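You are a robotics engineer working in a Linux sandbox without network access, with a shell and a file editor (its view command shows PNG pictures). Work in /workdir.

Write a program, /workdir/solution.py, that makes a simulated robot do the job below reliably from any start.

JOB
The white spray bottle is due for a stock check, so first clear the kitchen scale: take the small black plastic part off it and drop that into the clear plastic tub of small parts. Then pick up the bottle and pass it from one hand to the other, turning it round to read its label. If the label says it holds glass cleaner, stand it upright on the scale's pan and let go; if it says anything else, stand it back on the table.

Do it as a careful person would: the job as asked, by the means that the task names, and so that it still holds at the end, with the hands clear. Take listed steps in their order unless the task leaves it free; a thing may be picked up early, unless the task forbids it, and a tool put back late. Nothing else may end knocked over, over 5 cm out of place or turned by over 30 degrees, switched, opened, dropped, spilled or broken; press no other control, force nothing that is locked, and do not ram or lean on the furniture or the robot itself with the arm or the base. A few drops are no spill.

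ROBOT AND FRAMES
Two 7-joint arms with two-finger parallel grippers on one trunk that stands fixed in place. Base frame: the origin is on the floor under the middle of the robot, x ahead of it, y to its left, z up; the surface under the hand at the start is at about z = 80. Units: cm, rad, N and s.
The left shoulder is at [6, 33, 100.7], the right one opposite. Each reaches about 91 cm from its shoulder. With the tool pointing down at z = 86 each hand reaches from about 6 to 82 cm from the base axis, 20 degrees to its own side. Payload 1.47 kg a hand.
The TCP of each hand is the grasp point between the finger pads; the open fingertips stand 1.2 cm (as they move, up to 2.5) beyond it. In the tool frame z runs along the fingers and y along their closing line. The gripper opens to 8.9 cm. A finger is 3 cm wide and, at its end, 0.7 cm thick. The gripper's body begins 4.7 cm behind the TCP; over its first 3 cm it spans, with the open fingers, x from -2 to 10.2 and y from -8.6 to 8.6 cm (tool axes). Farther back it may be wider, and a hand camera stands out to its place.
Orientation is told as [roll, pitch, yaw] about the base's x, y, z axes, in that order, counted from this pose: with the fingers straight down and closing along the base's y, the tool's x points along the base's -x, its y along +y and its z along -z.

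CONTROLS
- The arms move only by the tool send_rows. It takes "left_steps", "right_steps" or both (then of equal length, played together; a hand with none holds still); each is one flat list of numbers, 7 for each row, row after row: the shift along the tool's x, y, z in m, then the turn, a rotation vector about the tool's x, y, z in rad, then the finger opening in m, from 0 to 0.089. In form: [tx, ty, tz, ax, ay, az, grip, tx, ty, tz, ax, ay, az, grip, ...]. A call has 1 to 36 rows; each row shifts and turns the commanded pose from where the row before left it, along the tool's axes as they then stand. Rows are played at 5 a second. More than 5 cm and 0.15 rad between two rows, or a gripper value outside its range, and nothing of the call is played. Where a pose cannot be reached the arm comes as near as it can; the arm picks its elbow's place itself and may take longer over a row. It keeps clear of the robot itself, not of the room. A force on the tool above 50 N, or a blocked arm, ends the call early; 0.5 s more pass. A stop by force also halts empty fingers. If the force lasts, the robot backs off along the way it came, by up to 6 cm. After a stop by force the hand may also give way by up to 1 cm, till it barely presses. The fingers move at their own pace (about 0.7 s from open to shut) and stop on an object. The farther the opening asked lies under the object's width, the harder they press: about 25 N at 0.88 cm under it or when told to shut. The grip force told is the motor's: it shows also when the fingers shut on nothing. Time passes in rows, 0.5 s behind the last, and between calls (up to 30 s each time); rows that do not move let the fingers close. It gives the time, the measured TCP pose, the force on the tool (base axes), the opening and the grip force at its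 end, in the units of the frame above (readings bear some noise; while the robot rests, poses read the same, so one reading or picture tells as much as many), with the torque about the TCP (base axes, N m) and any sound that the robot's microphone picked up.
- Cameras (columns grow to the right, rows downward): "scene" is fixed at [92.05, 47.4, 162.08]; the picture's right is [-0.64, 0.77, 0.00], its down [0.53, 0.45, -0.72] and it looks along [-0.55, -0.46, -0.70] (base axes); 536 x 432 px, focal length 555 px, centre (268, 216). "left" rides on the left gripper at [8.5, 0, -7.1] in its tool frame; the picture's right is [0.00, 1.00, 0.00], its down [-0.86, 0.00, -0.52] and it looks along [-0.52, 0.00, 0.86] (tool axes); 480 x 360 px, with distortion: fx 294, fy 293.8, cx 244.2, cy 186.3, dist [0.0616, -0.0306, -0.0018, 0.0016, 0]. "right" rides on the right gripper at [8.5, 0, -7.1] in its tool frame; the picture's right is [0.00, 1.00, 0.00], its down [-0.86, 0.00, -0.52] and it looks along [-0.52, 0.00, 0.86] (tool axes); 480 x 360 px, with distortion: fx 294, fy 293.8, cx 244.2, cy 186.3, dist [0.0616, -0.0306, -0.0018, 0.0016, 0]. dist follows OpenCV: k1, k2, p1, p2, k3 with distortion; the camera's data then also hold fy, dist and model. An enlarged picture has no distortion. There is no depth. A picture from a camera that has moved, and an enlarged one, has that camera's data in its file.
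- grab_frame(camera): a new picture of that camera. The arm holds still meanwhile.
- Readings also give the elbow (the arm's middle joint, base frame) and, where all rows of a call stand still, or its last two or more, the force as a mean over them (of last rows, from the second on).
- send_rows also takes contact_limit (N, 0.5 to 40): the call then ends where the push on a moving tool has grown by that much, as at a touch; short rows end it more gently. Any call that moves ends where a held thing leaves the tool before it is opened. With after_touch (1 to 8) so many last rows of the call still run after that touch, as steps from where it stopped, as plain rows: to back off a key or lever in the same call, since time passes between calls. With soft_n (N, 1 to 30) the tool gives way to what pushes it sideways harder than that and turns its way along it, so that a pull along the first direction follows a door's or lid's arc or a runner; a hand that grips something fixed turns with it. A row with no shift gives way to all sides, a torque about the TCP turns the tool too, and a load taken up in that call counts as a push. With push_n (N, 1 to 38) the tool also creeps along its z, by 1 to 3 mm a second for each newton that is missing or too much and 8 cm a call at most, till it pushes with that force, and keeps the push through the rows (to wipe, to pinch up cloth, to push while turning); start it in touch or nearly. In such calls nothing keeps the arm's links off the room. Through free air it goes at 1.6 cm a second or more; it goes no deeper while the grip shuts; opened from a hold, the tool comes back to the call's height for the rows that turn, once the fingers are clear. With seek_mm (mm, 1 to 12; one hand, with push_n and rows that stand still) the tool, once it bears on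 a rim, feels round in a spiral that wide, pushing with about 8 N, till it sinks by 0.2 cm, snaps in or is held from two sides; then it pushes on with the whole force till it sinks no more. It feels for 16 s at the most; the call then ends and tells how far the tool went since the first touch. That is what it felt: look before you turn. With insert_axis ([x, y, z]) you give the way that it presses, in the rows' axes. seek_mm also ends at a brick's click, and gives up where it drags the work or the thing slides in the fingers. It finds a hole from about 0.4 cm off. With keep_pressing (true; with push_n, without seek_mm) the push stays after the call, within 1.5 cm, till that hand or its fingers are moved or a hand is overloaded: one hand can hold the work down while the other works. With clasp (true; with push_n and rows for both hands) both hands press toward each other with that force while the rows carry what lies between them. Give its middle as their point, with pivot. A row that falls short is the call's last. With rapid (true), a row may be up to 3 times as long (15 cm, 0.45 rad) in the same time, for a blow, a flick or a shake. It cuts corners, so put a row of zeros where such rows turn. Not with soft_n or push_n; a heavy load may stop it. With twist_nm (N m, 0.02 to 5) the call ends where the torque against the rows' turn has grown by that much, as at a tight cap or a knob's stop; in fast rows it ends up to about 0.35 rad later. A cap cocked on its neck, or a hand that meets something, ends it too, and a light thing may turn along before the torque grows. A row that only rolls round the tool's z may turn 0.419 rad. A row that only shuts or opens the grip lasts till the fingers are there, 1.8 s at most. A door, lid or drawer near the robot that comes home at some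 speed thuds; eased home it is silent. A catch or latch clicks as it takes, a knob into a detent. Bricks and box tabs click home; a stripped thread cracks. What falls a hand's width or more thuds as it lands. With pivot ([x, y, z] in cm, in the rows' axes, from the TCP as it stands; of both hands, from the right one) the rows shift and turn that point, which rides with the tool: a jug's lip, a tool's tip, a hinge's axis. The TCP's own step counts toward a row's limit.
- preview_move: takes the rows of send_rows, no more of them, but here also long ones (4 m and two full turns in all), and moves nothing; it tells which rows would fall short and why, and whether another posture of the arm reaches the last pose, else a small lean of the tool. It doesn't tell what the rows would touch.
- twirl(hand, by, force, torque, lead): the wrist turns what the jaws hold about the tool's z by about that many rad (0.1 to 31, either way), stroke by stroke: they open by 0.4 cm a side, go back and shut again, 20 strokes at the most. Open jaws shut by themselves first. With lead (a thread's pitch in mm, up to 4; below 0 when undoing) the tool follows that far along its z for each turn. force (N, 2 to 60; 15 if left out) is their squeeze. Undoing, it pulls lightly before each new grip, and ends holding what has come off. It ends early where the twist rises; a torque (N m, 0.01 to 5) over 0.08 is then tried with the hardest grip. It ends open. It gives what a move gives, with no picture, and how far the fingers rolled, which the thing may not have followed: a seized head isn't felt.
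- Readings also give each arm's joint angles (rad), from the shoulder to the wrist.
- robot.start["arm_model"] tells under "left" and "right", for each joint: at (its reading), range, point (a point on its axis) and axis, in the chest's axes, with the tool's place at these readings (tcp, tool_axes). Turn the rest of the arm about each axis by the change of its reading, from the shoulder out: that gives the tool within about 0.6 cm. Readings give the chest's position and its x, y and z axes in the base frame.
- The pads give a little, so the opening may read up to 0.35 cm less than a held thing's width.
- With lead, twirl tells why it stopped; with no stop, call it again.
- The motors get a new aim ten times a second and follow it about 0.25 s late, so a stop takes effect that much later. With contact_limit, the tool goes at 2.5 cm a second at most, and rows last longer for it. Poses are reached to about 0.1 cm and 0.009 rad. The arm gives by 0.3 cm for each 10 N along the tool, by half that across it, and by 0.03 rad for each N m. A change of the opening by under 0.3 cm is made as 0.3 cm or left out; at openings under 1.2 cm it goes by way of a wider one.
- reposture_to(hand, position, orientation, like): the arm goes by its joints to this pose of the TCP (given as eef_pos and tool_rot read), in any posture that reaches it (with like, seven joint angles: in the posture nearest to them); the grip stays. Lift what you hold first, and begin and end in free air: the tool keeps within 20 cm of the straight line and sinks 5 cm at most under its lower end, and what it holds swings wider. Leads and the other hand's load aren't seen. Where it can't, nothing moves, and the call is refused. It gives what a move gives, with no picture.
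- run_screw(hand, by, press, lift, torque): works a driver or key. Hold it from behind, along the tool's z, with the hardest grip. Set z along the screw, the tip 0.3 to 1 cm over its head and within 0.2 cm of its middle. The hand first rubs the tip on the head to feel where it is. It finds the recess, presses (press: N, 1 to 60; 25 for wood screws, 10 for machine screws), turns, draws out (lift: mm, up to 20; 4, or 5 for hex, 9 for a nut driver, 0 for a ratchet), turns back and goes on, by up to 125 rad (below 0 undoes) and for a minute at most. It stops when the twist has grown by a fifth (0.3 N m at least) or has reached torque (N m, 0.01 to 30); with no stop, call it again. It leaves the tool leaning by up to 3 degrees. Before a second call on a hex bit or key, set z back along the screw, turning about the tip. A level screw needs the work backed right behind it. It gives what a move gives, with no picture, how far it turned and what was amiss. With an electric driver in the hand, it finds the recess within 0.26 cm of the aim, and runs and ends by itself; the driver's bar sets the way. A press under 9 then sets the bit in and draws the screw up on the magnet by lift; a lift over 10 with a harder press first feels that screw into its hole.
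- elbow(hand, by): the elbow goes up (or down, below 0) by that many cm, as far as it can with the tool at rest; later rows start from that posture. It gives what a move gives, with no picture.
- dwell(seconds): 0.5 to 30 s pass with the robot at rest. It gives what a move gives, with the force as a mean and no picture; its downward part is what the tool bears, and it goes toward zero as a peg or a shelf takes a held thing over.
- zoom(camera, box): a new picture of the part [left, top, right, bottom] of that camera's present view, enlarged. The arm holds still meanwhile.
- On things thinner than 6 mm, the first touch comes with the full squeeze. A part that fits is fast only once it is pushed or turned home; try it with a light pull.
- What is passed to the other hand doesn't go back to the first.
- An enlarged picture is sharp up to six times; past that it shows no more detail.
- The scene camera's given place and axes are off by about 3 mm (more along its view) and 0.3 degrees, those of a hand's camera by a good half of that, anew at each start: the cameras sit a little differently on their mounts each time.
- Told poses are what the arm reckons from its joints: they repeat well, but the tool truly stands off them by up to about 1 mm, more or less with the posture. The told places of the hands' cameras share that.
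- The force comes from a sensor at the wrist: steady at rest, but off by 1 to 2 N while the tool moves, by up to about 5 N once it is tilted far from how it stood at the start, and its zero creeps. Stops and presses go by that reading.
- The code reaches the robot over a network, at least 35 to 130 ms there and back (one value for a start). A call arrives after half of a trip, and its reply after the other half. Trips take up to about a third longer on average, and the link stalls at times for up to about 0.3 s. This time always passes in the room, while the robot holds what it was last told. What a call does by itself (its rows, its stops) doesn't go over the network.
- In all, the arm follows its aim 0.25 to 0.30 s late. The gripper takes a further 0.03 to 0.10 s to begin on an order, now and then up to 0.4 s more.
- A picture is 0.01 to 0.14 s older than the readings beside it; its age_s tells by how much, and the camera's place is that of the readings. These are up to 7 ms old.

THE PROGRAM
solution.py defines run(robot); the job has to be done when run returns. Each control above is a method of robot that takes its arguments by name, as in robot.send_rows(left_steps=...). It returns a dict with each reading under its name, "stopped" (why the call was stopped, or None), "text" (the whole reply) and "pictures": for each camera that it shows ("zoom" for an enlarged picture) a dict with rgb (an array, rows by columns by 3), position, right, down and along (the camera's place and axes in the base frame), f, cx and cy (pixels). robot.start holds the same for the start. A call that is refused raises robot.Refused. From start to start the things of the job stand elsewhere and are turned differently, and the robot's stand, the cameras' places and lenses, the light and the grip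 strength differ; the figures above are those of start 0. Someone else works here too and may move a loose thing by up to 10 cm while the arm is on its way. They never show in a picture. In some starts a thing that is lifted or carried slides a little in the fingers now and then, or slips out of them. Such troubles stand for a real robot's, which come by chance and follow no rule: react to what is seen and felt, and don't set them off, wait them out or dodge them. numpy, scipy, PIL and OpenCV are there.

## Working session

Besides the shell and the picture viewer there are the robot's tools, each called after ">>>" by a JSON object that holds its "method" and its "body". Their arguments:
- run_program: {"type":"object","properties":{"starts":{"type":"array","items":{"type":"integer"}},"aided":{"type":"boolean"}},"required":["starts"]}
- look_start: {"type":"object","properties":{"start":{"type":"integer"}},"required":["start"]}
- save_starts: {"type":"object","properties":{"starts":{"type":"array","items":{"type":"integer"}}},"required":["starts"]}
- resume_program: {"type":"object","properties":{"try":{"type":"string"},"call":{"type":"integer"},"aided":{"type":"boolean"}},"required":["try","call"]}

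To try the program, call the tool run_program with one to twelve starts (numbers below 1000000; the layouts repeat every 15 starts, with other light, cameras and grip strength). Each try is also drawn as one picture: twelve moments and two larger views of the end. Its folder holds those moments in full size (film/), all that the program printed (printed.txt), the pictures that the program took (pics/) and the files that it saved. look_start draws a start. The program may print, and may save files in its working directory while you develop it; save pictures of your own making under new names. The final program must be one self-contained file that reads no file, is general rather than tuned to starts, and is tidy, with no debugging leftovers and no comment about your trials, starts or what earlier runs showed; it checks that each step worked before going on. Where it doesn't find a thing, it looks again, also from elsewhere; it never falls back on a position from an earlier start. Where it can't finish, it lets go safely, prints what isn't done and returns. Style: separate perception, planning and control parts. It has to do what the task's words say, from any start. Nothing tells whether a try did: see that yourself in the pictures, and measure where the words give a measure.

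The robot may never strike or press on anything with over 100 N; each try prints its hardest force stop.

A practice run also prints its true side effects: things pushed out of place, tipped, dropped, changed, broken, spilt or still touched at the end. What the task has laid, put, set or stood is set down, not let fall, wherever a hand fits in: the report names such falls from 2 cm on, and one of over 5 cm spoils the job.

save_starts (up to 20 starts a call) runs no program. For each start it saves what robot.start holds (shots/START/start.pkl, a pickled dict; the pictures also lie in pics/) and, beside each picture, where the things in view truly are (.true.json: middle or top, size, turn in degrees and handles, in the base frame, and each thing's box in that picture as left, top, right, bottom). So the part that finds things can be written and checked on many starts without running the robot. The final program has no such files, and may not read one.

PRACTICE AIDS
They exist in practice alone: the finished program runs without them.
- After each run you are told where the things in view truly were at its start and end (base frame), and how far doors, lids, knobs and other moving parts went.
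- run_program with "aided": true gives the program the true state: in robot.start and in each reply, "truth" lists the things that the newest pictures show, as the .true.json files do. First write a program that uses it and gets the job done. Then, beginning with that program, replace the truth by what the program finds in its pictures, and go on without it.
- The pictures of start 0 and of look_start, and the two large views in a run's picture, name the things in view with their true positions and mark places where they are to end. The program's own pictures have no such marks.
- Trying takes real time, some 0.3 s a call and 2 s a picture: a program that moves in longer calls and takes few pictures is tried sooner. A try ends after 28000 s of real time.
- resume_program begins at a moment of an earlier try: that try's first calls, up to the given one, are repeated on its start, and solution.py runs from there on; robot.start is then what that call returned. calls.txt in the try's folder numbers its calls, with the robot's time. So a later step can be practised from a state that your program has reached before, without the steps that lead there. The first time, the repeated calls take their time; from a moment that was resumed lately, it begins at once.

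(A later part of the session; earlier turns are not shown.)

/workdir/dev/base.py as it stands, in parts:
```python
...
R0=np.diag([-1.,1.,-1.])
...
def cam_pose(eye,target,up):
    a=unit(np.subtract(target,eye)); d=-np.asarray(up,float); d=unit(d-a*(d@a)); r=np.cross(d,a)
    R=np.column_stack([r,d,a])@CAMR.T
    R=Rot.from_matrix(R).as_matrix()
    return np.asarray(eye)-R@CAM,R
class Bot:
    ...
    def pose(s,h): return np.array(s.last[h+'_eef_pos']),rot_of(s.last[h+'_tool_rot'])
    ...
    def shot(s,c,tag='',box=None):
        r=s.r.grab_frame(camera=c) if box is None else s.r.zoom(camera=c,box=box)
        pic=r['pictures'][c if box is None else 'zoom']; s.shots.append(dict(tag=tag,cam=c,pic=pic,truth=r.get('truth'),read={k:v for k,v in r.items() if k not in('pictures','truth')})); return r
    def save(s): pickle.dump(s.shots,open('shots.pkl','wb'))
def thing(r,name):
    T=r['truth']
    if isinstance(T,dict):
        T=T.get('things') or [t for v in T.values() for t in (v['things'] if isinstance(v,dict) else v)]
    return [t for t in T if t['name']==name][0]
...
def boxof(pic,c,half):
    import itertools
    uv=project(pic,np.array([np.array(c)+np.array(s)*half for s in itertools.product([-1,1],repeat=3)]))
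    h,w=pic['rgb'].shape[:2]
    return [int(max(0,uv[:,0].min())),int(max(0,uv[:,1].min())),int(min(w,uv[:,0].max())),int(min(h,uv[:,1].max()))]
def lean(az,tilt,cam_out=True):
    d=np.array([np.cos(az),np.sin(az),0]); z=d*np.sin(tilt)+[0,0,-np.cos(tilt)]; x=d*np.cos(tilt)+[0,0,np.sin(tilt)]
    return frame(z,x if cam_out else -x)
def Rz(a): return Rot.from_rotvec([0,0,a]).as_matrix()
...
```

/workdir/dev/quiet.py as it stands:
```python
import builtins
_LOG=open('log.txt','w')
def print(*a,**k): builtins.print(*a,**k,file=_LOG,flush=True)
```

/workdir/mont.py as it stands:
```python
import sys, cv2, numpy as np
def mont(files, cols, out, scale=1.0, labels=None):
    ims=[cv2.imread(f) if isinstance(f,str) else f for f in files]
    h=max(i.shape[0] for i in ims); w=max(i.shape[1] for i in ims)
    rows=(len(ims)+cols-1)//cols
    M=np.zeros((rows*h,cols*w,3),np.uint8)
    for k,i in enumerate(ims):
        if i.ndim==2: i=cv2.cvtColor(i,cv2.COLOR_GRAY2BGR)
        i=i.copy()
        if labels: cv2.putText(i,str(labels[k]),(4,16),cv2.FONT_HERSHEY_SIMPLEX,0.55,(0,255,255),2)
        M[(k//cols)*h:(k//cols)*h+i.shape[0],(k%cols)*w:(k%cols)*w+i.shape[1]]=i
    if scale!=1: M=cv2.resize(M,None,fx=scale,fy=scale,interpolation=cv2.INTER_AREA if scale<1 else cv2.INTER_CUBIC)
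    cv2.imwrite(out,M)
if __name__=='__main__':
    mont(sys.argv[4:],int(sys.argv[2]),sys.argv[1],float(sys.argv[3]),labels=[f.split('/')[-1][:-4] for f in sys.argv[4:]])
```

>>> {"method": "run_program", "body": {"starts": [1,2,3,5,6,7,8,9], "aided": true}}

```text
start 1: the program ran to its end; ended at 57 s after 51 calls; force stops 0; side effects: none; picture: runs/005_start1/film.png
truly, at the start (base frame, cm): swivel housing middle [53.0, -5.0, 82.9], turned 84.0 degrees; plastic tub middle [74.2, 7.3, 82.4], turned -137.0 degrees; spray bottle middle [41.6, 10.3, 93.5], turned -57.0 degrees; kitchen scale pan top [49.8, -10.0, 81.8], turned -90.0 degrees; spray bottle trigger middle [39.6, 13.4, 102.5], turned to -0.0 degrees (shut 0.0, open 20.0); kitchen scale tare button middle [39.4, -15.5, 81.9], slid to -0.0 (shut 0.0, open 0.2); kitchen scale middle [48.0, -10.0, 80.9], turned -90.0 degrees; rechargeable battery middle [60.8, 27.6, 82.8], turned -15.0 degrees; rechargeable battery middle [61.0, 29.8, 82.8], turned -38.0 degrees; rechargeable battery middle [61.1, 31.9, 82.8], turned -61.0 degrees; slotted terminal screw middle [62.7, -27.4, 82.8], turned to 0.0 degrees (shut 0.0, open 340.0)
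truly, at the end (base frame, cm): swivel housing middle [75.8, 8.2, 81.5], turned 97.0 degrees; plastic tub middle [74.2, 7.3, 82.4], turned -137.0 degrees; spray bottle middle [49.9, -9.4, 95.3], turned -90.0 degrees; spray bottle trigger middle [50.0, -5.7, 104.3], turned to -0.0 degrees (shut 0.0, open 20.0); kitchen scale tare button middle [39.4, -15.5, 81.9], slid to -0.0 (shut 0.0, open 0.2); kitchen scale middle [48.0, -10.0, 80.9], turned -90.0 degrees; terminal block middle [62.5, -29.0, 81.3], turned -97.0 degrees; radio board middle [63.5, -16.5, 80.9], turned -114.0 degrees; lamp driver board middle [62.5, -6.0, 80.9], turned -71.0 degrees; stripped cable end middle [73.1, -25.7, 82.0], turned -70.0 degrees; cleaning brush middle [61.5, -43.0, 81.7], turned -78.0 degrees; sooted glass fuse middle [69.6, -10.8, 80.3], turned -55.0 degrees; cable lug block middle [74.0, -28.0, 81.2], turned -70.0 degrees; lid middle [71.0, -40.0, 84.7], turned -120.0 degrees; flux jar middle [71.0, -40.0, 82.5], turned -120.0 degrees; pouch zip middle [84.2, -13.7, 81.7], slid to 0.0 (shut 0.0, open 11.0)
truly, parts that move: spray bottle trigger turns from 0 (shut) to 20 (open) degrees: -0 at the start, -0 to -0 on the way, -0 at the end; kitchen scale tare button slides from 0 (shut) to 2 (open) mm: -0 at the start, -0 to -0 on the way, -0 at the end; slotted terminal screw turns from 0 (shut) to 340 (open) degrees: 0 at the start, 0 to 0 on the way, 0 at the end; cross-head terminal screw turns from 0 (shut) to 340 (open) degrees: 0 at the start, 0 to 0 on the way, 0 at the end; bit case lid turns from 0 (shut) to 150 (open) degrees: -0 at the start, -0 to -0 on the way, -0 at the end; bit case latch turns from 0 (shut) to 75 (open) degrees: 0 at the start, 0 to 0 on the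 way, 0 at the end; pouch zip slides from 0 (shut) to 110 (open) mm: 0 at the start, 0 to 0 on the way, 0 at the end

start 2: the program ran to its end; ended at 60 s after 51 calls; force stops 0; side effects: none; picture: runs/005_start2/film.png
truly, at the start (base frame, cm): swivel housing middle [49.0, -20.9, 82.9], turned -60.0 degrees; plastic tub middle [74.2, 2.3, 82.4], turned -137.0 degrees; spray bottle middle [37.8, 7.9, 93.5], turned -22.0 degrees; kitchen scale pan top [49.8, -15.0, 81.8], turned -90.0 degrees; spray bottle trigger middle [34.4, 9.2, 102.5], turned to -0.0 degrees (shut 0.0, open 20.0); kitchen scale tare button middle [39.4, -20.5, 81.9], slid to -0.0 (shut 0.0, open 0.2); kitchen scale middle [48.0, -15.0, 80.9], turned -90.0 degrees; slotted terminal screw middle [62.7, -32.4, 82.8], turned to 0.0 degrees (shut 0.0, open 340.0); cross-head terminal screw middle [62.3, -35.6, 82.8], turned to 0.0 degrees (shut 0.0, open 340.0); terminal block middle [62.5, -34.0, 81.3], turned -97.0 degrees; radio board middle [63.5, -21.5, 80.9], turned -114.0 degrees; lamp driver board middle [62.5, -11.0, 80.9], turned -71.0 degrees; cleaning brush middle [61.5, -48.0, 81.7], turned -78.0 degrees; sooted glass fuse middle [69.6, -15.8, 80.3], turned -55.0 degrees; stripped cable end middle [73.1, -30.7, 82.0], turned -70.0 degrees; rechargeable battery middle [60.8, 22.6, 82.8], turned -15.0 degrees
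truly, at the end (base frame, cm): swivel housing middle [43.2, -15.1, 82.9], turned -59.0 degrees; plastic tub middle [74.2, 2.3, 82.4], turned -137.0 degrees; spray bottle middle [49.8, -16.5, 95.3], turned -90.0 degrees; spray bottle trigger middle [49.8, -12.8, 104.3], turned to -0.0 degrees (shut 0.0, open 20.0); kitchen scale tare button middle [39.4, -20.5, 81.9], slid to -0.0 (shut 0.0, open 0.2); kitchen scale middle [48.0, -15.0, 80.9], turned -90.0 degrees; terminal block middle [62.5, -34.0, 81.3], turned -97.0 degrees; radio board middle [63.5, -21.5, 80.9], turned -114.0 degrees; lamp driver board middle [62.5, -11.0, 80.9], turned -71.0 degrees; stripped cable end middle [73.1, -30.7, 82.0], turned -70.0 degrees; cleaning brush middle [61.5, -48.0, 81.7], turned -78.0 degrees; sooted glass fuse middle [69.6, -15.8, 80.3], turned -55.0 degrees; cable lug block middle [74.0, -33.0, 81.2], turned -70.0 degrees; lid middle [71.0, -45.0, 84.7], turned -120.0 degrees; flux jar middle [71.0, -45.0, 82.5], turned -120.0 degrees; pouch zip middle [84.2, -18.7, 81.7], slid to 0.0 (shut 0.0, open 11.0)
truly, parts that move: spray bottle trigger turns from 0 (shut) to 20 (open) degrees: -0 at the start, -0 to -0 on the way, -0 at the end; kitchen scale tare button slides from 0 (shut) to 2 (open) mm: -0 at the start, -0 to -0 on the way, -0 at the end; slotted terminal screw turns from 0 (shut) to 340 (open) degrees: 0 at the start, 0 to 0 on the way, 0 at the end; cross-head terminal screw turns from 0 (shut) to 340 (open) degrees: 0 at the start, 0 to 0 on the way, 0 at the end; bit case lid turns from 0 (shut) to 150 (open) degrees: -0 at the start, -0 to -0 on the way, -0 at the end; pouch zip slides from 0 (shut) to 110 (open) mm: 0 at the start, 0 to 0 on the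 way, 0 at the end

start 3: the program ran to its end; ended at 61 s after 51 calls; force stops 0; side effects: screw tipped; picture: runs/005_start3/film.png
truly, at the start (base frame, cm): swivel housing middle [39.7, -13.6, 82.9], turned -111.0 degrees; plastic tub middle [69.2, 7.3, 82.4], turned -137.0 degrees; spray bottle middle [43.8, 9.1, 93.5], turned 67.0 degrees; kitchen scale pan top [44.8, -10.0, 81.8], turned -90.0 degrees; spray bottle trigger middle [42.4, 5.7, 102.5], turned to -0.0 degrees (shut 0.0, open 20.0); kitchen scale tare button middle [34.4, -15.5, 81.9], slid to -0.0 (shut 0.0, open 0.2); kitchen scale middle [43.0, -10.0, 80.9], turned -90.0 degrees; slotted terminal screw middle [57.7, -27.4, 82.8], turned to 0.0 degrees (shut 0.0, open 340.0); cross-head terminal screw middle [57.3, -30.6, 82.8], turned to 0.0 degrees (shut 0.0, open 340.0); radio board middle [58.5, -16.5, 80.9], turned -114.0 degrees; terminal block middle [57.5, -29.0, 81.3], turned -97.0 degrees; lamp driver board middle [57.5, -6.0, 80.9], turned -71.0 degrees; cleaning brush middle [56.5, -43.0, 81.7], turned -78.0 degrees; stripped cable end middle [68.1, -25.7, 82.0], turned -70.0 degrees; sooted glass fuse middle [64.6, -10.8, 80.3], turned -55.0 degrees; lid middle [66.0, -40.0, 84.7], turned -120.0 degrees
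truly, at the end (base frame, cm): swivel housing middle [70.1, 8.4, 81.5], turned 174.0 degrees; plastic tub middle [69.2, 7.3, 82.4], turned -137.0 degrees; spray bottle middle [44.9, -9.4, 95.3], turned -91.0 degrees; spray bottle trigger middle [45.0, -5.7, 104.3], turned to -0.0 degrees (shut 0.0, open 20.0); kitchen scale tare button middle [34.4, -15.5, 81.9], slid to -0.0 (shut 0.0, open 0.2); kitchen scale middle [43.0, -10.0, 80.9], turned -90.0 degrees; terminal block middle [57.5, -29.0, 81.3], turned -97.0 degrees; radio board middle [58.5, -16.5, 80.9], turned -114.0 degrees; lamp driver board middle [57.5, -6.0, 80.9], turned -71.0 degrees; stripped cable end middle [68.1, -25.7, 82.0], turned -70.0 degrees; cleaning brush middle [56.5, -43.0, 81.7], turned -78.0 degrees; sooted glass fuse middle [64.6, -10.8, 80.3], turned -55.0 degrees; cable lug block middle [69.0, -28.0, 81.2], turned -70.0 degrees; lid middle [66.0, -40.0, 84.7], turned -120.0 degrees; flux jar middle [66.0, -40.0, 82.5], turned -120.0 degrees; pouch zip middle [79.2, -13.7, 81.7], slid to 0.0 (shut 0.0, open 11.0)
truly, parts that move: spray bottle trigger turns from 0 (shut) to 20 (open) degrees: -0 at the start, -0 to -0 on the way, -0 at the end; kitchen scale tare button slides from 0 (shut) to 2 (open) mm: -0 at the start, -0 to -0 on the way, -0 at the end; slotted terminal screw turns from 0 (shut) to 340 (open) degrees: 0 at the start, 0 to 0 on the way, 0 at the end; cross-head terminal screw turns from 0 (shut) to 340 (open) degrees: 0 at the start, 0 to 0 on the way, 0 at the end; bit case lid turns from 0 (shut) to 150 (open) degrees: -0 at the start, -0 to -0 on the way, -0 at the end; bit case latch turns from 0 (shut) to 75 (open) degrees: 0 at the start, 0 to 0 on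 the way, 0 at the end; pouch zip slides from 0 (shut) to 110 (open) mm: 0 at the start, 0 to 0 on the way, 0 at the end

start 5: the program ran to its end; ended at 58 s after 51 calls; force stops 0; side effects: none; picture: runs/005_start5/film.png
truly, at the start (base frame, cm): swivel housing middle [52.4, -14.2, 82.9], turned -62.0 degrees; plastic tub middle [79.2, 2.3, 82.4], turned -137.0 degrees; spray bottle middle [45.8, 19.4, 93.5], turned -91.0 degrees; kitchen scale pan top [54.8, -15.0, 81.8], turned -90.0 degrees; spray bottle trigger middle [45.9, 23.1, 102.5], turned to -0.0 degrees (shut 0.0, open 20.0); kitchen scale tare button middle [44.4, -20.5, 81.9], slid to -0.0 (shut 0.0, open 0.2); kitchen scale middle [53.0, -15.0, 80.9], turned -90.0 degrees; lamp driver board middle [67.5, -11.0, 80.9], turned -71.0 degrees; radio board middle [68.5, -21.5, 80.9], turned -114.0 degrees
truly, at the end (base frame, cm): swivel housing middle [81.9, 3.0, 81.6], turned -37.0 degrees; plastic tub middle [79.3, 2.3, 82.4], turned -137.0 degrees; spray bottle middle [54.9, -14.4, 95.3], turned -89.0 degrees; spray bottle trigger middle [54.9, -10.7, 104.3], turned to -0.0 degrees (shut 0.0, open 20.0); kitchen scale tare button middle [44.4, -20.5, 81.9], slid to -0.0 (shut 0.0, open 0.2); kitchen scale middle [53.0, -15.0, 80.9], turned -90.0 degrees; terminal block middle [67.5, -34.0, 81.3], turned -97.0 degrees; radio board middle [68.5, -21.5, 80.9], turned -114.0 degrees; lamp driver board middle [67.5, -11.0, 80.9], turned -71.0 degrees; stripped cable end middle [78.1, -30.7, 82.0], turned -70.0 degrees; cleaning brush middle [66.5, -48.0, 81.7], turned -78.0 degrees; sooted glass fuse middle [74.6, -15.8, 80.3], turned -55.0 degrees; cable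 lug block middle [79.0, -33.0, 81.2], turned -70.0 degrees; lid middle [76.0, -45.0, 84.7], turned -120.0 degrees; flux jar middle [76.0, -45.0, 82.5], turned -120.0 degrees; pouch zip middle [89.2, -18.7, 81.7], slid to 0.0 (shut 0.0, open 11.0)
truly, parts that move: spray bottle trigger turns from 0 (shut) to 20 (open) degrees: -0 at the start, -0 to -0 on the way, -0 at the end; kitchen scale tare button slides from 0 (shut) to 2 (open) mm: -0 at the start, -0 to -0 on the way, -0 at the end; slotted terminal screw turns from 0 (shut) to 340 (open) degrees: 0 at the start, 0 to 0 on the way, 0 at the end; cross-head terminal screw turns from 0 (shut) to 340 (open) degrees: 0 at the start, 0 to 0 on the way, 0 at the end; bit case lid turns from 0 (shut) to 150 (open) degrees: -0 at the start, -0 to -0 on the way, -0 at the end; bit case latch turns from 0 (shut) to 75 (open) degrees: 0 at the start, 0 to 0 on the way, 0 at the end; pouch zip slides from 0 (shut) to 110 (open) mm: 0 at the start, 0 to 0 on the way, 0 at the end

start 6: the program ran to its end; ended at 62 s after 51 calls; force stops 0; side effects: none; picture: runs/005_start6/film.png
truly, at the start (base frame, cm): swivel housing middle [43.5, -22.0, 82.9], turned -80.0 degrees; plastic tub middle [74.2, 2.3, 82.4], turned -137.0 degrees; spray bottle middle [42.7, 32.8, 93.5], turned 83.0 degrees; kitchen scale pan top [49.8, -15.0, 81.8], turned -90.0 degrees; spray bottle trigger middle [42.2, 29.2, 102.5], turned to -0.0 degrees (shut 0.0, open 20.0); slotted terminal screw middle [62.7, -32.4, 82.8], turned to 0.0 degrees (shut 0.0, open 340.0); cross-head terminal screw middle [62.3, -35.6, 82.8], turned to 0.0 degrees (shut 0.0, open 340.0); terminal block middle [62.5, -34.0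, 81.3], turned -97.0 degrees; lid middle [71.0, -45.0, 84.7], turned -120.0 degrees; cleaning brush middle [61.5, -48.0, 81.7], turned -78.0 degrees; radio board middle [63.5, -21.5, 80.9], turned -114.0 degrees; stripped cable end middle [73.1, -30.7, 82.0], turned -70.0 degrees; flux jar middle [71.0, -45.0, 82.5], turned -120.0 degrees; kitchen scale tare button middle [39.4, -20.5, 81.9], slid to -0.0 (shut 0.0, open 0.2); kitchen scale middle [48.0, -15.0, 80.9], turned -90.0 degrees; cable lug block middle [74.0, -33.0, 81.2], turned -70.0 degrees
truly, at the end (base frame, cm): swivel housing middle [76.3, 3.3, 81.5], turned -69.0 degrees; plastic tub middle [74.2, 2.3, 82.4], turned -137.0 degrees; spray bottle middle [49.8, -15.0, 95.3], turned -90.0 degrees; spray bottle trigger middle [49.8, -11.3, 104.3], turned to -0.0 degrees (shut 0.0, open 20.0); kitchen scale tare button middle [39.4, -20.5, 81.9], slid to -0.0 (shut 0.0, open 0.2); kitchen scale middle [48.0, -15.0, 80.9], turned -90.0 degrees; terminal block middle [62.5, -34.0, 81.3], turned -97.0 degrees; radio board middle [63.5, -21.5, 80.9], turned -114.0 degrees; lamp driver board middle [62.5, -11.0, 80.9], turned -71.0 degrees; stripped cable end middle [73.1, -30.7, 82.0], turned -70.0 degrees; cleaning brush middle [61.5, -48.0, 81.7], turned -78.0 degrees; sooted glass fuse middle [69.6, -15.8, 80.3], turned -55.0 degrees; cable lug block middle [74.0, -33.0, 81.2], turned -70.0 degrees; lid middle [71.0, -45.0, 84.7], turned -120.0 degrees; flux jar middle [71.0, -45.0, 82.5], turned -120.0 degrees; pouch zip middle [84.2, -18.7, 81.7], slid to 0.0 (shut 0.0, open 11.0)
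truly, parts that move: spray bottle trigger turns from 0 (shut) to 20 (open) degrees: -0 at the start, -0 to -0 on the way, -0 at the end; slotted terminal screw turns from 0 (shut) to 340 (open) degrees: 0 at the start, 0 to 0 on the way, 0 at the end; cross-head terminal screw turns from 0 (shut) to 340 (open) degrees: 0 at the start, 0 to 0 on the way, 0 at the end; kitchen scale tare button slides from 0 (shut) to 2 (open) mm: -0 at the start, -0 to -0 on the way, -0 at the end; bit case lid turns from 0 (shut) to 150 (open) degrees: -0 at the start, -0 to -0 on the way, -0 at the end; bit case latch turns from 0 (shut) to 75 (open) degrees: 0 at the start, 0 to 0 on the way, 0 at the end; pouch zip slides from 0 (shut) to 110 (open) mm: 0 at the start, 0 to 0 on the way, 0 at the end

start 7: the program ran to its end; ended at 60 s after 51 calls; force stops 0; side effects: none; picture: runs/005_start7/film.png
truly, at the start (base frame, cm): swivel housing middle [40.0, -14.1, 82.9], turned 13.0 degrees; plastic tub middle [69.2, 2.3, 82.4], turned -137.0 degrees; spray bottle middle [34.9, 11.8, 93.5], turned -84.0 degrees; kitchen scale pan top [44.8, -15.0, 81.8], turned -90.0 degrees; spray bottle trigger middle [34.5, 15.5, 102.5], turned to -0.0 degrees (shut 0.0, open 20.0); kitchen scale tare button middle [34.4, -20.5, 81.9], slid to -0.0 (shut 0.0, open 0.2); rechargeable battery middle [55.8, 22.6, 82.8], turned -15.0 degrees; kitchen scale middle [43.0, -15.0, 80.9], turned -90.0 degrees; rechargeable battery middle [56.0, 24.8, 82.8], turned -38.0 degrees; repair form pad middle [57.9, 12.6, 80.3], turned -97.0 degrees; rechargeable battery middle [56.1, 26.9, 82.8], turned -61.0 degrees; rechargeable battery middle [56.3, 29.1, 82.8], turned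 -84.0 degrees; battery rack middle [56.2, 28.0, 80.8], turned -94.0 degrees; rechargeable battery middle [56.4, 31.2, 82.8], turned -107.0 degrees; rechargeable battery middle [56.6, 33.4, 82.8], turned -130.0 degrees; lamp driver board middle [57.5, -11.0, 80.9], turned -71.0 degrees
truly, at the end (base frame, cm): swivel housing middle [71.1, 3.5, 81.5], turned 58.0 degrees; plastic tub middle [69.2, 2.4, 82.4], turned -137.0 degrees; spray bottle middle [45.0, -14.3, 95.3], turned -90.0 degrees; spray bottle trigger middle [44.9, -10.7, 104.3], turned to -0.0 degrees (shut 0.0, open 20.0); kitchen scale tare button middle [34.4, -20.5, 81.9], slid to -0.0 (shut 0.0, open 0.2); kitchen scale middle [43.0, -15.0, 80.9], turned -90.0 degrees; terminal block middle [57.5, -34.0, 81.3], turned -97.0 degrees; radio board middle [58.5, -21.5, 80.9], turned -114.0 degrees; lamp driver board middle [57.5, -11.0, 80.9], turned -71.0 degrees; stripped cable end middle [68.1, -30.7, 82.0], turned -70.0 degrees; cleaning brush middle [56.5, -48.0, 81.7], turned -78.0 degrees; sooted glass fuse middle [64.6, -15.8, 80.3], turned -55.0 degrees; cable lug block middle [69.0, -33.0, 81.2], turned -70.0 degrees; lid middle [66.0, -45.0, 84.7], turned -120.0 degrees; flux jar middle [66.0, -45.0, 82.5], turned -120.0 degrees; hinge cap middle [69.7, -0.2, 80.9], turned -146.0 degrees
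truly, parts that move: spray bottle trigger turns from 0 (shut) to 20 (open) degrees: -0 at the start, -0 to -0 on the way, -0 at the end; kitchen scale tare button slides from 0 (shut) to 2 (open) mm: -0 at the start, -0 to -0 on the way, -0 at the end; slotted terminal screw turns from 0 (shut) to 340 (open) degrees: 0 at the start, 0 to 0 on the way, 0 at the end; cross-head terminal screw turns from 0 (shut) to 340 (open) degrees: 0 at the start, 0 to 0 on the way, 0 at the end; bit case lid turns from 0 (shut) to 150 (open) degrees: -0 at the start, -0 to -0 on the way, -0 at the end; bit case latch turns from 0 (shut) to 75 (open) degrees: 0 at the start, 0 to 0 on the way, 0 at the end

start 8: the program ran to its end; ended at 60 s after 51 calls; force stops 0; side effects: none; picture: runs/005_start8/film.png
truly, at the start (base frame, cm): swivel housing middle [52.5, -16.0, 82.9], turned -179.0 degrees; plastic tub middle [79.2, 2.3, 82.4], turned -137.0 degrees; spray bottle middle [51.0, 29.2, 93.5], turned -128.0 degrees; kitchen scale pan top [54.8, -15.0, 81.8], turned -90.0 degrees; spray bottle trigger middle [53.2, 32.1, 102.5], turned to -0.0 degrees (shut 0.0, open 20.0); kitchen scale tare button middle [44.4, -20.5, 81.9], slid to -0.0 (shut 0.0, open 0.2); kitchen scale middle [53.0, -15.0, 80.9], turned -90.0 degrees; rechargeable battery middle [65.8, 22.6, 82.8], turned -15.0 degrees; rechargeable battery middle [66.0, 24.8, 82.8], turned -38.0 degrees; rechargeable battery middle [66.1, 26.9, 82.8], turned -61.0 degrees; repair form pad middle [67.9, 12.6, 80.3], turned -97.0 degrees; lamp driver board middle [67.5, -11.0, 80.9], turned -71.0 degrees; rechargeable battery middle [66.3, 29.1, 82.8], turned -84.0 degrees
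truly, at the end (base frame, cm): swivel housing middle [80.9, 2.9, 81.5], turned -165.0 degrees; plastic tub middle [79.2, 2.3, 82.4], turned -137.0 degrees; spray bottle middle [54.9, -15.1, 95.3], turned -90.0 degrees; spray bottle trigger middle [54.9, -11.4, 104.3], turned to -0.0 degrees (shut 0.0, open 20.0); kitchen scale tare button middle [44.4, -20.5, 81.9], slid to -0.0 (shut 0.0, open 0.2); kitchen scale middle [53.0, -15.0, 80.9], turned -90.0 degrees; terminal block middle [67.5, -34.0, 81.3], turned -97.0 degrees; radio board middle [68.5, -21.5, 80.9], turned -114.0 degrees; lamp driver board middle [67.5, -11.0, 80.9], turned -71.0 degrees; stripped cable end middle [78.1, -30.7, 82.0], turned -70.0 degrees; cleaning brush middle [66.5, -48.0, 81.7], turned -78.0 degrees; sooted glass fuse middle [74.6, -15.8, 80.3], turned -55.0 degrees; cable lug block middle [79.0, -33.0, 81.2], turned -70.0 degrees; lid middle [76.0, -45.0, 84.7], turned -120.0 degrees; flux jar middle [76.0, -45.0, 82.5], turned -120.0 degrees; pouch zip middle [89.2, -18.7, 81.7], slid to 0.0 (shut 0.0, open 11.0)
truly, parts that move: spray bottle trigger turns from 0 (shut) to 20 (open) degrees: -0 at the start, -0 to -0 on the way, -0 at the end; kitchen scale tare button slides from 0 (shut) to 2 (open) mm: -0 at the start, -0 to -0 on the way, -0 at the end; slotted terminal screw turns from 0 (shut) to 340 (open) degrees: 0 at the start, 0 to 0 on the way, 0 at the end; cross-head terminal screw turns from 0 (shut) to 340 (open) degrees: 0 at the start, 0 to 0 on the way, 0 at the end; bit case lid turns from 0 (shut) to 150 (open) degrees: -0 at the start, -0 to -0 on the way, -0 at the end; bit case latch turns from 0 (shut) to 75 (open) degrees: 0 at the start, 0 to 0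 on the way, 0 at the end; pouch zip slides from 0 (shut) to 110 (open) mm: 0 at the start, 0 to 0 on the way, 0 at the end

start 9: the program ran to its end; ended at 60 s after 51 calls; force stops 0; side effects: none; picture: runs/005_start9/film.png
truly, at the start (base frame, cm): swivel housing middle [54.7, -24.4, 82.9], turned -87.0 degrees; plastic tub middle [74.2, -2.7, 82.4], turned -137.0 degrees; spray bottle middle [37.0, 12.1, 93.5], turned -48.0 degrees; kitchen scale pan top [49.8, -20.0, 81.8], turned -90.0 degrees; spray bottle trigger middle [34.6, 14.8, 102.5], turned to -0.0 degrees (shut 0.0, open 20.0); kitchen scale tare button middle [39.4, -25.5, 81.9], slid to -0.0 (shut 0.0, open 0.2); rechargeable battery middle [60.8, 17.6, 82.8], turned -15.0 degrees; rechargeable battery middle [61.0, 19.8, 82.8], turned -38.0 degrees; rechargeable battery middle [61.1, 21.9, 82.8], turned -61.0 degrees; repair form pad middle [62.9, 7.6, 80.3], turned -97.0 degrees; rechargeable battery middle [61.3, 24.1, 82.8], turned -84.0 degrees; kitchen scale middle [48.0, -20.0, 80.9], turned -90.0 degrees; battery rack middle [61.2, 23.0, 80.8], turned -94.0 degrees; rechargeable battery middle [61.4, 26.2, 82.8], turned -107.0 degrees; rechargeable battery middle [61.6, 28.3, 82.8], turned -130.0 degrees
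truly, at the end (base frame, cm): swivel housing middle [54.1, -18.9, 82.9], turned -94.0 degrees; plastic tub middle [74.2, -2.7, 82.4], turned -137.0 degrees; spray bottle middle [49.8, -20.4, 95.3], turned -90.0 degrees; spray bottle trigger middle [49.8, -16.7, 104.3], turned to -0.0 degrees (shut 0.0, open 20.0); kitchen scale tare button middle [39.4, -25.5, 81.9], slid to -0.0 (shut 0.0, open 0.2); kitchen scale middle [48.0, -20.0, 80.9], turned -90.0 degrees; terminal block middle [62.5, -39.0, 81.3], turned -97.0 degrees; radio board middle [63.5, -26.5, 80.9], turned -114.0 degrees; lamp driver board middle [62.5, -16.0, 80.9], turned -71.0 degrees; stripped cable end middle [73.1, -35.7, 82.0], turned -70.0 degrees; cleaning brush middle [61.5, -53.0, 81.7], turned -78.0 degrees; sooted glass fuse middle [69.6, -20.8, 80.3], turned -55.0 degrees; cable lug block middle [74.0, -38.0, 81.2], turned -70.0 degrees; lid middle [71.0, -50.0, 84.7], turned -120.0 degrees; flux jar middle [71.0, -50.0, 82.5], turned -120.0 degrees; hinge cap middle [74.7, -5.2, 80.9], turned -145.0 degrees
truly, parts that move: spray bottle trigger turns from 0 (shut) to 20 (open) degrees: -0 at the start, -0 to -0 on the way, -0 at the end; kitchen scale tare button slides from 0 (shut) to 2 (open) mm: -0 at the start, -0 to -0 on the way, -0 at the end; slotted terminal screw turns from 0 (shut) to 340 (open) degrees: 0 at the start, 0 to 0 on the way, 0 at the end; cross-head terminal screw turns from 0 (shut) to 340 (open) degrees: 0 at the start, 0 to 0 on the way, 0 at the end; bit case lid turns from 0 (shut) to 150 (open) degrees: -0 at the start, -0 to -0 on the way, -0 at the end
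```

```bash
cd /workdir; for i in 1 2 3 5 6 7 8 9; do echo "== $i"; grep -E "swivel|spray|grip|STOP|not seen" runs/005_start$i/log.txt | sed -E 's/swivel housing/P/; s/spray bottle/B/; s/None//; s/stopped in row/row/; s/the commanded.*//' | cut -c1-120 | tr -s ' ' | tr '\n' '|'; echo; done
```

```text
== 1
 P [53.0, -5.0, 82.9] 84.0 0|right grip 2.28 27.6 [0.0, -0.5, 2.6] | P [53.0, -4.9, 88.8] 84.0 1| P [75.1, 7.8, 89.2] 104.0 35|right grip 4.49 0.0 [0.2, 0.2, 0.0] | P [75.8, 8.2, 81.5] 97.0 0|right grip 8.83 0.0 [0.0, 0.0, -0.1] | P [75.8, 8.2, 81.5] 97.0 0| B [41.6, 10.3, 93.5] -57.0 0| B [41.6, 10.3, 93.5] -57.0 0|left grip 2.4 27.4 [0.1, -0.3, 2.6] | B [41.6, 10.4, 97.2] -57.0 0| B [45.0, 10.8, 97.3] -90.0 0| B [45.0, 10.7, 97.3] -90.0 0|right grip 5.59 28.5 [0.2, 0.1, 0.2] | B [45.0, 10.7, 97.3] -90.0 1|left grip 5.96 0.0 [-0.1, 0.0, -0.1] | B [45.0, 10.8, 97.1] -90.0 1| B [49.9, -9.3, 97.3] -90.0 1|STOP row 4 (right hand): the force on the tool changed by as much as was asked; | B [49.9, -9.4, 95.3] -90.0 0|right grip 8.88 0.1 [0.2, 0.0, 0.2] | B [49.9, -9.4, 95.3] -90.0 0|
== 2
 P [49.0, -20.9, 82.9] -60.0 0|right grip 0.0 22.5 [0.0, 0.0, 0.2] | P [43.2, -15.1, 82.9] -59.0 0| P [43.2, -15.1, 82.9] -59.0 0|right grip 4.51 0.0 [-0.1, 0.1, 0.0] | P [43.2, -15.1, 82.9] -59.0 0|right grip 8.9 0.0 [0.2, 0.1, 0.1] | P [43.2, -15.1, 82.9] -59.0 0| B [37.8, 7.9, 93.5] -22.0 0| B [37.8, 7.9, 93.5] -22.0 0|left grip 2.4 27.9 [0.6, 0.8, 2.5] | B [39.2, 7.3, 96.8] -22.0 10| B [45.1, 9.1, 97.1] -90.0 10| B [45.0, 9.2, 97.0] -90.0 10|right grip 5.57 28.0 [0.0, -0.3, 0.5] | B [45.0, 9.9, 97.0] -90.0 6|left grip 5.95 0.0 [0.2, 0.5, 0.0] | B [45.0, 10.0, 96.8] -90.0 6| B [49.7, -15.1, 96.3] -90.0 7|STOP row 3 (right hand): the force on the tool changed by as much as was asked; |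 B [49.8, -15.2, 95.6] -90.0 5|right grip 8.9 0.1 [0.0, -1.5, 1.8] | B [49.8, -16.5, 95.3] -90.0 0|
== 3
 P [39.7, -13.6, 82.9] -111.0 0|right grip 2.21 27.0 [-0.3, -0.1, 3.0] | P [39.7, -13.7, 88.7] -112.0 0| P [70.0, 7.4, 88.6] -117.0 34|right grip 4.48 0.1 [0.1, 0.0, -0.4] | P [70.1, 8.4, 81.5] 174.0 0|right grip 8.88 0.1 [0.3, 0.1, 0.0] | P [70.1, 8.4, 81.5] 174.0 0| B [43.8, 9.1, 93.5] 67.0 0| B [43.8, 9.1, 93.5] 67.0 0|left grip 2.41 26.8 [1.2, -0.4, 1.8] | B [43.7, 9.1, 97.2] 67.0 0| B [45.0, 10.8, 97.5] -90.0 1| B [45.0, 10.8, 97.3] -90.0 1|right grip 5.6 26.9 [-0.3, -0.1, 0.1] | B [45.0, 10.8, 97.3] -90.0 1|left grip 5.96 0.1 [-0.2, 0.0, -0.3] | B [45.0, 10.8, 97.1] -90.0 1| B [44.8, -9.3, 96.8] -91.0 1|STOP row 4 (right hand): the force on the tool changed by as much as was asked; | B [45.0, -9.4, 95.3] -91.0 0|right grip 8.88 0.0 [0.2, 0.1, -0.3] | B [44.9, -9.4, 95.3] -91.0 0|
== 5
 P [52.4, -14.2, 82.9] -62.0 0|right grip 2.69 28.1 [-0.1, 0.0, -0.2] | P [52.4, -14.2, 89.0] -63.0 1| P [80.1, 2.5, 89.2] -51.0 35|right grip 4.53 0.1 [0.0, 0.1, -0.3] | P [81.9, 3.0, 81.6] -37.0 92|right grip 8.88 0.1 [0.1, 0.0, 0.1] | P [81.9, 3.0, 81.6] -37.0 92| B [45.8, 19.4, 93.5] -91.0 0| B [45.8, 19.4, 93.5] -91.0 0|left grip 2.39 28.1 [0.9, -0.5, 2.7] | B [45.7, 19.5, 97.1] -91.0 0| B [45.0, 10.8, 97.3] -90.0 0| B [45.0, 10.7, 97.2] -90.0 1|right grip 5.59 27.8 [0.5, -0.3, 0.2] | B [45.0, 10.7, 97.2] -90.0 1|left grip 5.96 0.1 [-0.2, 0.0, 0.3] | B [45.0, 10.8, 97.0] -90.0 2| B [54.8, -14.2, 97.0] -89.0 1|STOP row 4 (right hand): the force on the tool changed by as much as was asked; | B [54.9, -14.4, 95.3] -89.0 0|right grip 8.88 0.0 [0.1, -0.2, -0.4] | B [54.9, -14.4, 95.3] -89.0 0|
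== 6
 P [43.5, -22.0, 82.9] -80.0 0|right grip 2.48 27.9 [0.0, -0.4, 1.5] | P [43.4, -22.2, 88.9] -82.0 5| P [75.1, 2.5, 89.3] -64.0 35|right grip 4.49 0.0 [-0.5, -1.2, 0.3] | P [76.3, 3.3, 81.5] -69.0 0|right grip 8.88 0.0 [-0.1, -0.3, 0.2] | P [76.3, 3.3, 81.5] -69.0 0| B [42.7, 32.8, 93.5] 83.0 0| B [42.7, 32.8, 93.5] 83.0 0|left grip 2.41 28.1 [0.5, -0.9, 2.4] | B [42.7, 32.7, 97.2] 83.0 0| B [45.1, 10.4, 97.0] -90.0 3| B [45.0, 10.4, 96.8] -90.0 3|right grip 5.6 28.0 [-0.1, 1.8, 2.1] | B [45.0, 10.4, 96.7] -90.0 3|left grip 5.95 0.0 [0.4, -0.2, -0.1] | B [45.0, 10.5, 96.6] -90.0 3| B [49.8, -14.7, 96.3] -90.0 3|STOP row 3 (right hand): the force on the tool changed by as much as was asked; | B [49.9, -14.9, 95.3] -90.0 0|right grip 8.88 0.1 [0.5, 1.7, 1.9] | B [49.8, -15.0, 95.3] -90.0 0|
== 7
 P [40.0, -14.1, 82.9] 13.0 0|right grip 2.43 27.8 [0.1, 0.2, 0.3] | P [40.0, -14.1, 89.0] 13.0 2| P [70.0, 2.7, 89.1] 33.0 35|right grip 4.47 0.0 [-0.3, 0.3, 0.1] | P [71.1, 3.5, 81.5] 58.0 0|right grip 8.88 0.1 [0.1, 0.0, 0.1] | P [71.1, 3.5, 81.5] 58.0 0| B [34.9, 11.8, 93.5] -84.0 0| B [34.9, 11.8, 93.5] -84.0 0|left grip 2.4 27.7 [-0.2, 0.5, 2.6] | B [34.9, 11.7, 97.3] -84.0 0| B [45.0, 10.7, 97.2] -90.0 1| B [45.1, 10.8, 97.4] -90.0 1|right grip 5.61 27.6 [-0.7, 0.5, -2.0] | B [45.0, 10.8, 97.4] -90.0 1|left grip 5.97 0.1 [-0.1, 0.1, 0.1] | B [45.0, 10.9, 97.2] -90.0 1| B [44.8, -14.3, 97.3] -90.0 1|STOP row 4 (right hand): the force on the tool changed by as much as was asked; | B [45.0, -14.3, 95.3] -90.0 0|right grip 8.88 0.1 [-0.9, 0.8, -2.1] | B [45.0, -14.3, 95.3] -90.0 0|
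== 8
 P [52.5, -16.0, 82.9] -179.0 0|right grip 2.2 28.3 [0.1, -0.5, 3.1] | P [52.5, -15.9, 88.7] -179.0 1| P [80.1, 2.8, 88.8] -164.0 36|right grip 4.48 0.2 [-1.4, -0.7, -0.8] | P [80.9, 2.9, 81.5] -165.0 0|right grip 8.88 0.1 [0.0, 0.0, 0.1] | P [80.9, 2.9, 81.5] -165.0 0| B [51.0, 29.2, 93.5] -128.0 0| B [51.0, 29.2, 93.5] -128.0 0|left grip 2.4 28.3 [-0.6, 0.2, 2.6] | B [51.0, 29.4, 97.1] -128.0 1| B [45.0, 10.8, 97.3] -90.0 1| B [45.1, 10.4, 96.8] -90.0 3|right grip 5.6 28.0 [-2.7, -0.6, -2.6] | B [45.1, 10.4, 96.8] -90.0 3|left grip 5.96 0.2 [0.0, 0.0, 0.0] | B [45.1, 10.4, 96.6] -90.0 3| B [54.7, -14.7, 96.5] -90.0 3|STOP row 3 (right hand): the force on the tool changed by as much as was asked; | B [54.9, -15.1, 95.3] -90.0 0|right grip 8.88 0.1 [-2.2, -0.8, -2.6] | B [54.9, -15.1, 95.3] -90.0 0|
== 9
 P [54.7, -24.4, 82.9] -87.0 0|right grip 0.0 22.8 [0.3, 0.1, 0.2] | P [54.1, -18.9, 82.9] -94.0 0| P [54.1, -18.9, 82.9] -94.0 0|right grip 4.51 0.0 [0.4, -0.8, -0.1] | P [54.1, -18.9, 82.9] -94.0 0|right grip 8.89 0.0 [-0.2, 0.1, 0.0] | P [54.1, -18.9, 82.9] -94.0 0| B [37.0, 12.1, 93.5] -48.0 0| B [37.0, 12.1, 93.5] -48.0 0|left grip 2.42 28.0 [-0.7, -0.6, 3.6] | B [37.0, 12.0, 97.2] -48.0 1| B [45.1, 10.2, 96.5] -90.0 2| B [45.0, 10.2, 96.4] -90.0 3|right grip 5.56 28.4 [-1.3, 0.5, -0.6] | B [45.0, 10.2, 96.4] -90.0 2|left grip 5.95 0.1 [0.0, 0.2, 0.4] | B [45.1, 10.2, 96.2] -90.0 3| B [49.8, -19.9, 95.5] -90.0 3|STOP row 2 (right hand): the force on the tool changed by as much as was asked; | B [49.8, -20.1, 95.4] -90.0 1|right grip 8.89 0.0 [-0.9, -0.8, -1.4] | B [49.8, -20.4, 95.3] -90.0 0|
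```

```bash
cd /workdir; cat > dev/e3.py <<'E'
def run(robot):
    b=Bot(robot)
    try: go(robot,b)
    finally: b.save()
def go(robot,b):
    bt=thing(robot.start,'spray bottle'); bc=np.array(bt['centre']); tub=np.array(thing(robot.start,'plastic tub')['centre']); sc=np.array(thing(robot.start,'kitchen scale')['centre'])
    def both(c,tag,ctr,half):
        r=b.shot(c,tag); r=b.shot(c,tag+'z',boxof(r['pictures'][c],ctr,np.array(half)))
    p,R=b.pose('left'); r=b.go('left',[(p+[0,0,8],R),(np.array([35,30,124.]),R)])
    b.go('right',[(np.array([45,-22,112.]),Rz(1.5)@R0),(np.array([48,-20,104.]),Rz(3.14)@R0)])
    both('right','scale',sc,[11,9,1])
    az=np.arctan2(tub[1]+33,tub[0]-6)
    b.go('right',[(tub+[-2,-1,12],lean(az,0.45))]); both('right','tub',tub,[4.5,4.5,2.5])
    b.grip['right']=2.5
    b.go('right',[(tub+[0,0,7],lean(az,0.45))]); both('right','tub2',tub,[4.5,4.5,2.5])
    b.go('right',[(np.array([48,-20,104.]),lean(1.57,0.6))],grip=8.9)
    yaw=np.radians(bt['yaw']); ax=np.array([np.cos(yaw),np.sin(yaw),0]); n=np.array([-ax[1],ax[0],0]); d=n*30
    if d[1]>0: d=-d
    b.go('right',[cam_pose(bc+d+[0,0,11],bc+[0,0,0],[0,0,1])])
    both('right','b0',bc,[6,6,14]); r=b.shot('right','b0'); pic=r['pictures']['right']
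    for z in (-9,0,9): b.shot('right',f'b0z{z}',boxof(pic,bc+[0,0,z],np.array([5,3,4.5])))
    p,R=b.pose('left'); b.go('left',[(np.array([48,-12,112.]),R)]) if False else None
    pr,Rr=b.pose('right')
    r=b.shot('scene','sc'); b.shot('scene','hand',boxof(r['pictures']['scene'],pr-Rr[:,2]*10,np.array([9,12,9])))
    b.go('left',[(np.array([40,12,118.]),Rz(1.57)@R0)]); pl,Rl=b.pose('left')
    b.go('right',[cam_pose(bc+d+[0,0,20],pl+[0,0,6],[0,0,1])]); b.shot('right','lefthand1')
    b.go('left',[(np.array([40,12,118.]),Rz(3.14)@R0)]); b.shot('right','lefthand2')
    b.go('left',[(np.array([40,12,118.]),Rz(1.57)@R0)],grip=2.5); b.shot('right','lefthand3')
    b.go('left',[(np.array([*bc[:2],113.]),Rz(yaw+np.pi)@R0)],grip=8.9); both('left','top',bc+[0,0,12],[6,6,2])
E
cat dev/quiet.py dev/base.py dev/e3.py > solution.py; fc-list 2>/dev/null | head; find / -name "*.ttf" -o -name "*.otf" 2>/dev/null | grep -v proc | head
```

```text
(no output)
```

>>> {"method": "run_program", "body": {"starts": [11], "aided": true}}

```text
start 11: the program ran to its end; ended at 30 s after 30 calls; force stops 0; side effects: none; picture: runs/006_start11/film.png
truly, at the start (base frame, cm): swivel housing middle [51.7, -25.2, 82.9], turned -56.0 degrees; plastic tub middle [74.2, -2.7, 82.4], turned -137.0 degrees; spray bottle middle [50.4, 8.6, 93.5], turned -28.0 degrees; kitchen scale pan top [49.8, -20.0, 81.8], turned -90.0 degrees; spray bottle trigger middle [47.1, 10.3, 102.5], turned to -0.0 degrees (shut 0.0, open 20.0); kitchen scale tare button middle [39.4, -25.5, 81.9], slid to -0.0 (shut 0.0, open 0.2); rechargeable battery middle [60.8, 17.6, 82.8], turned -15.0 degrees; rechargeable battery middle [61.0, 19.8, 82.8], turned -38.0 degrees; rechargeable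 battery middle [61.1, 21.9, 82.8], turned -61.0 degrees; rechargeable battery middle [61.3, 24.1, 82.8], turned -84.0 degrees; kitchen scale middle [48.0, -20.0, 80.9], turned -90.0 degrees; rechargeable battery middle [61.4, 26.2, 82.8], turned -107.0 degrees; repair form pad middle [62.9, 7.6, 80.3], turned -97.0 degrees; battery rack middle [61.2, 23.0, 80.8], turned -94.0 degrees; rechargeable battery middle [61.6, 28.4, 82.8], turned -130.0 degrees
truly, at the end (base frame, cm): swivel housing middle [51.7, -25.2, 82.9], turned -56.0 degrees; plastic tub middle [74.2, -2.7, 82.4], turned -137.0 degrees; spray bottle middle [50.4, 8.6, 93.5], turned -28.0 degrees; kitchen scale pan top [49.8, -20.0, 81.8], turned -90.0 degrees; spray bottle trigger middle [47.1, 10.3, 102.5], turned to -0.0 degrees (shut 0.0, open 20.0); kitchen scale middle [48.0, -20.0, 80.9], turned -90.0 degrees; kitchen scale tare button middle [39.4, -25.5, 81.9], slid to -0.0 (shut 0.0, open 0.2); lamp driver board middle [62.5, -16.0, 80.9], turned -71.0 degrees; rechargeable battery middle [60.8, 17.6, 82.8], turned -15.0 degrees; rechargeable battery middle [61.0, 19.8, 82.8], turned -38.0 degrees; radio board middle [63.5, -26.5, 80.9], turned -114.0 degrees; repair form pad middle [62.9, 7.6, 80.3], turned -97.0 degrees; rechargeable battery middle [61.1, 21.9, 82.8], turned -61.0 degrees; rechargeable battery middle [61.3, 24.1, 82.8], turned -84.0 degrees; rechargeable battery middle [61.4, 26.2, 82.8], turned -107.0 degrees; sooted glass fuse middle [69.6, -20.8, 80.3], turned -55.0 degrees
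truly, parts that move: spray bottle trigger turns from 0 (shut) to 20 (open) degrees: -0 at the start, -0 to -0 on the way, -0 at the end; kitchen scale tare button slides from 0 (shut) to 2 (open) mm: -0 at the start, -0 to -0 on the way, -0 at the end; slotted terminal screw turns from 0 (shut) to 340 (open) degrees: 0 at the start, 0 to 0 on the way, 0 at the end; cross-head terminal screw turns from 0 (shut) to 340 (open) degrees: 0 at the start, 0 to 0 on the way, 0 at the end
```

```bash
cd /workdir; cut -c1-130 runs/006_start11/log.txt | head -12; python3 -c "
import pickle
from mont import mont
S=pickle.load(open('runs/006_start11/shots.pkl','rb'))
S=[s for s in S if s['tag'] in('scale','tub','tubz','tub2','tub2z','b0','hand','lefthand1','lefthand2','lefthand3','top','topz')]
mont([s['pic']['rgb'][:360,:480,::-1] for s in S],4,'view/a.png',labels=[s['tag'] for s in S],scale=0.9)
"
```

```text
left t 2.5 err [-0.06 -0.01 -0.04] 0.003 [0.593, -0.478, -0.29, 1.658, -0.14, 1.941, -2.857] F [-0.1, 0.2, -0.5] [-0.03, -0.01, -0
right t 6.3 err [-4.1  -2.13  8.59] 1.767 [2.77, -1.571, -0.424, 1.679, -1.335, 2.702, -3.058] F [0.0, -0.1, 0.3] [0.02, 0.0, -0.0
right t 7.9 err [-28.23 -18.32  18.17] 2.213 [2.772, -1.569, -0.428, 1.676, -1.337, 2.7, -3.06] F [0.0, -0.2, 0.1] [0.03, 0.0, 0.0
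right t 9.2 err [-30.23 -19.32  23.18] 2.213 [2.77, -1.569, -0.428, 1.676, -1.337, 2.7, -3.06] F [0.0, -0.1, 0.1] [0.02, 0.01, 0.0
right t 14.6 err [-0.01 -0.02  0.04] 0.005 [2.047, -1.733, -0.927, 2.065, -1.073, 1.693, -0.466] F [0.1, 0.0, -0.2] [0.01, 0.02, 0
right t 17.2 err [-0.06 -0.05 -0.05] 0.009 [1.489, -2.025, -2.173, 2.651, -2.279, -0.051, -0.016] F [-0.4, -0.2, -1.6] [0.21, -0.0
left t 20.7 err [ 0.01 -0.05  0.01] 0.005 [0.417, -0.195, 0.117, 1.63, 0.017, 1.705, -1.037] F [-0.3, 0.3, -0.6] [-0.04, -0.04, -0
right t 21.5 err [  2.31  -3.09 -14.13] 0.679 [1.569, -2.023, -2.11, 2.606, -2.335, -0.134, 0.101] F [-0.7, -0.7, -1.9] [0.22, -0.
left t 24.7 err [ 0.01 -0.02 -0.01] 0.006 [0.269, -0.202, 0.236, 1.634, 0.051, 1.703, 0.508] F [-0.3, 0.2, -0.4] [-0.03, -0.02, -0
left t 27.9 err [ 0.    0.   -0.01] 0.002 [0.408, -0.195, 0.122, 1.632, 0.024, 1.707, -1.04] F [-0.1, 0.5, -0.9] [-0.07, -0.01, 0.
left t 30.2 err [ 0.03 -0.03  0.08] 0.003 [0.375, 0.136, 0.143, 1.407, -0.017, 1.602, 0.026] F [-0.1, 0.1, 0.2] [-0.02, 0.0, 0.01]
```

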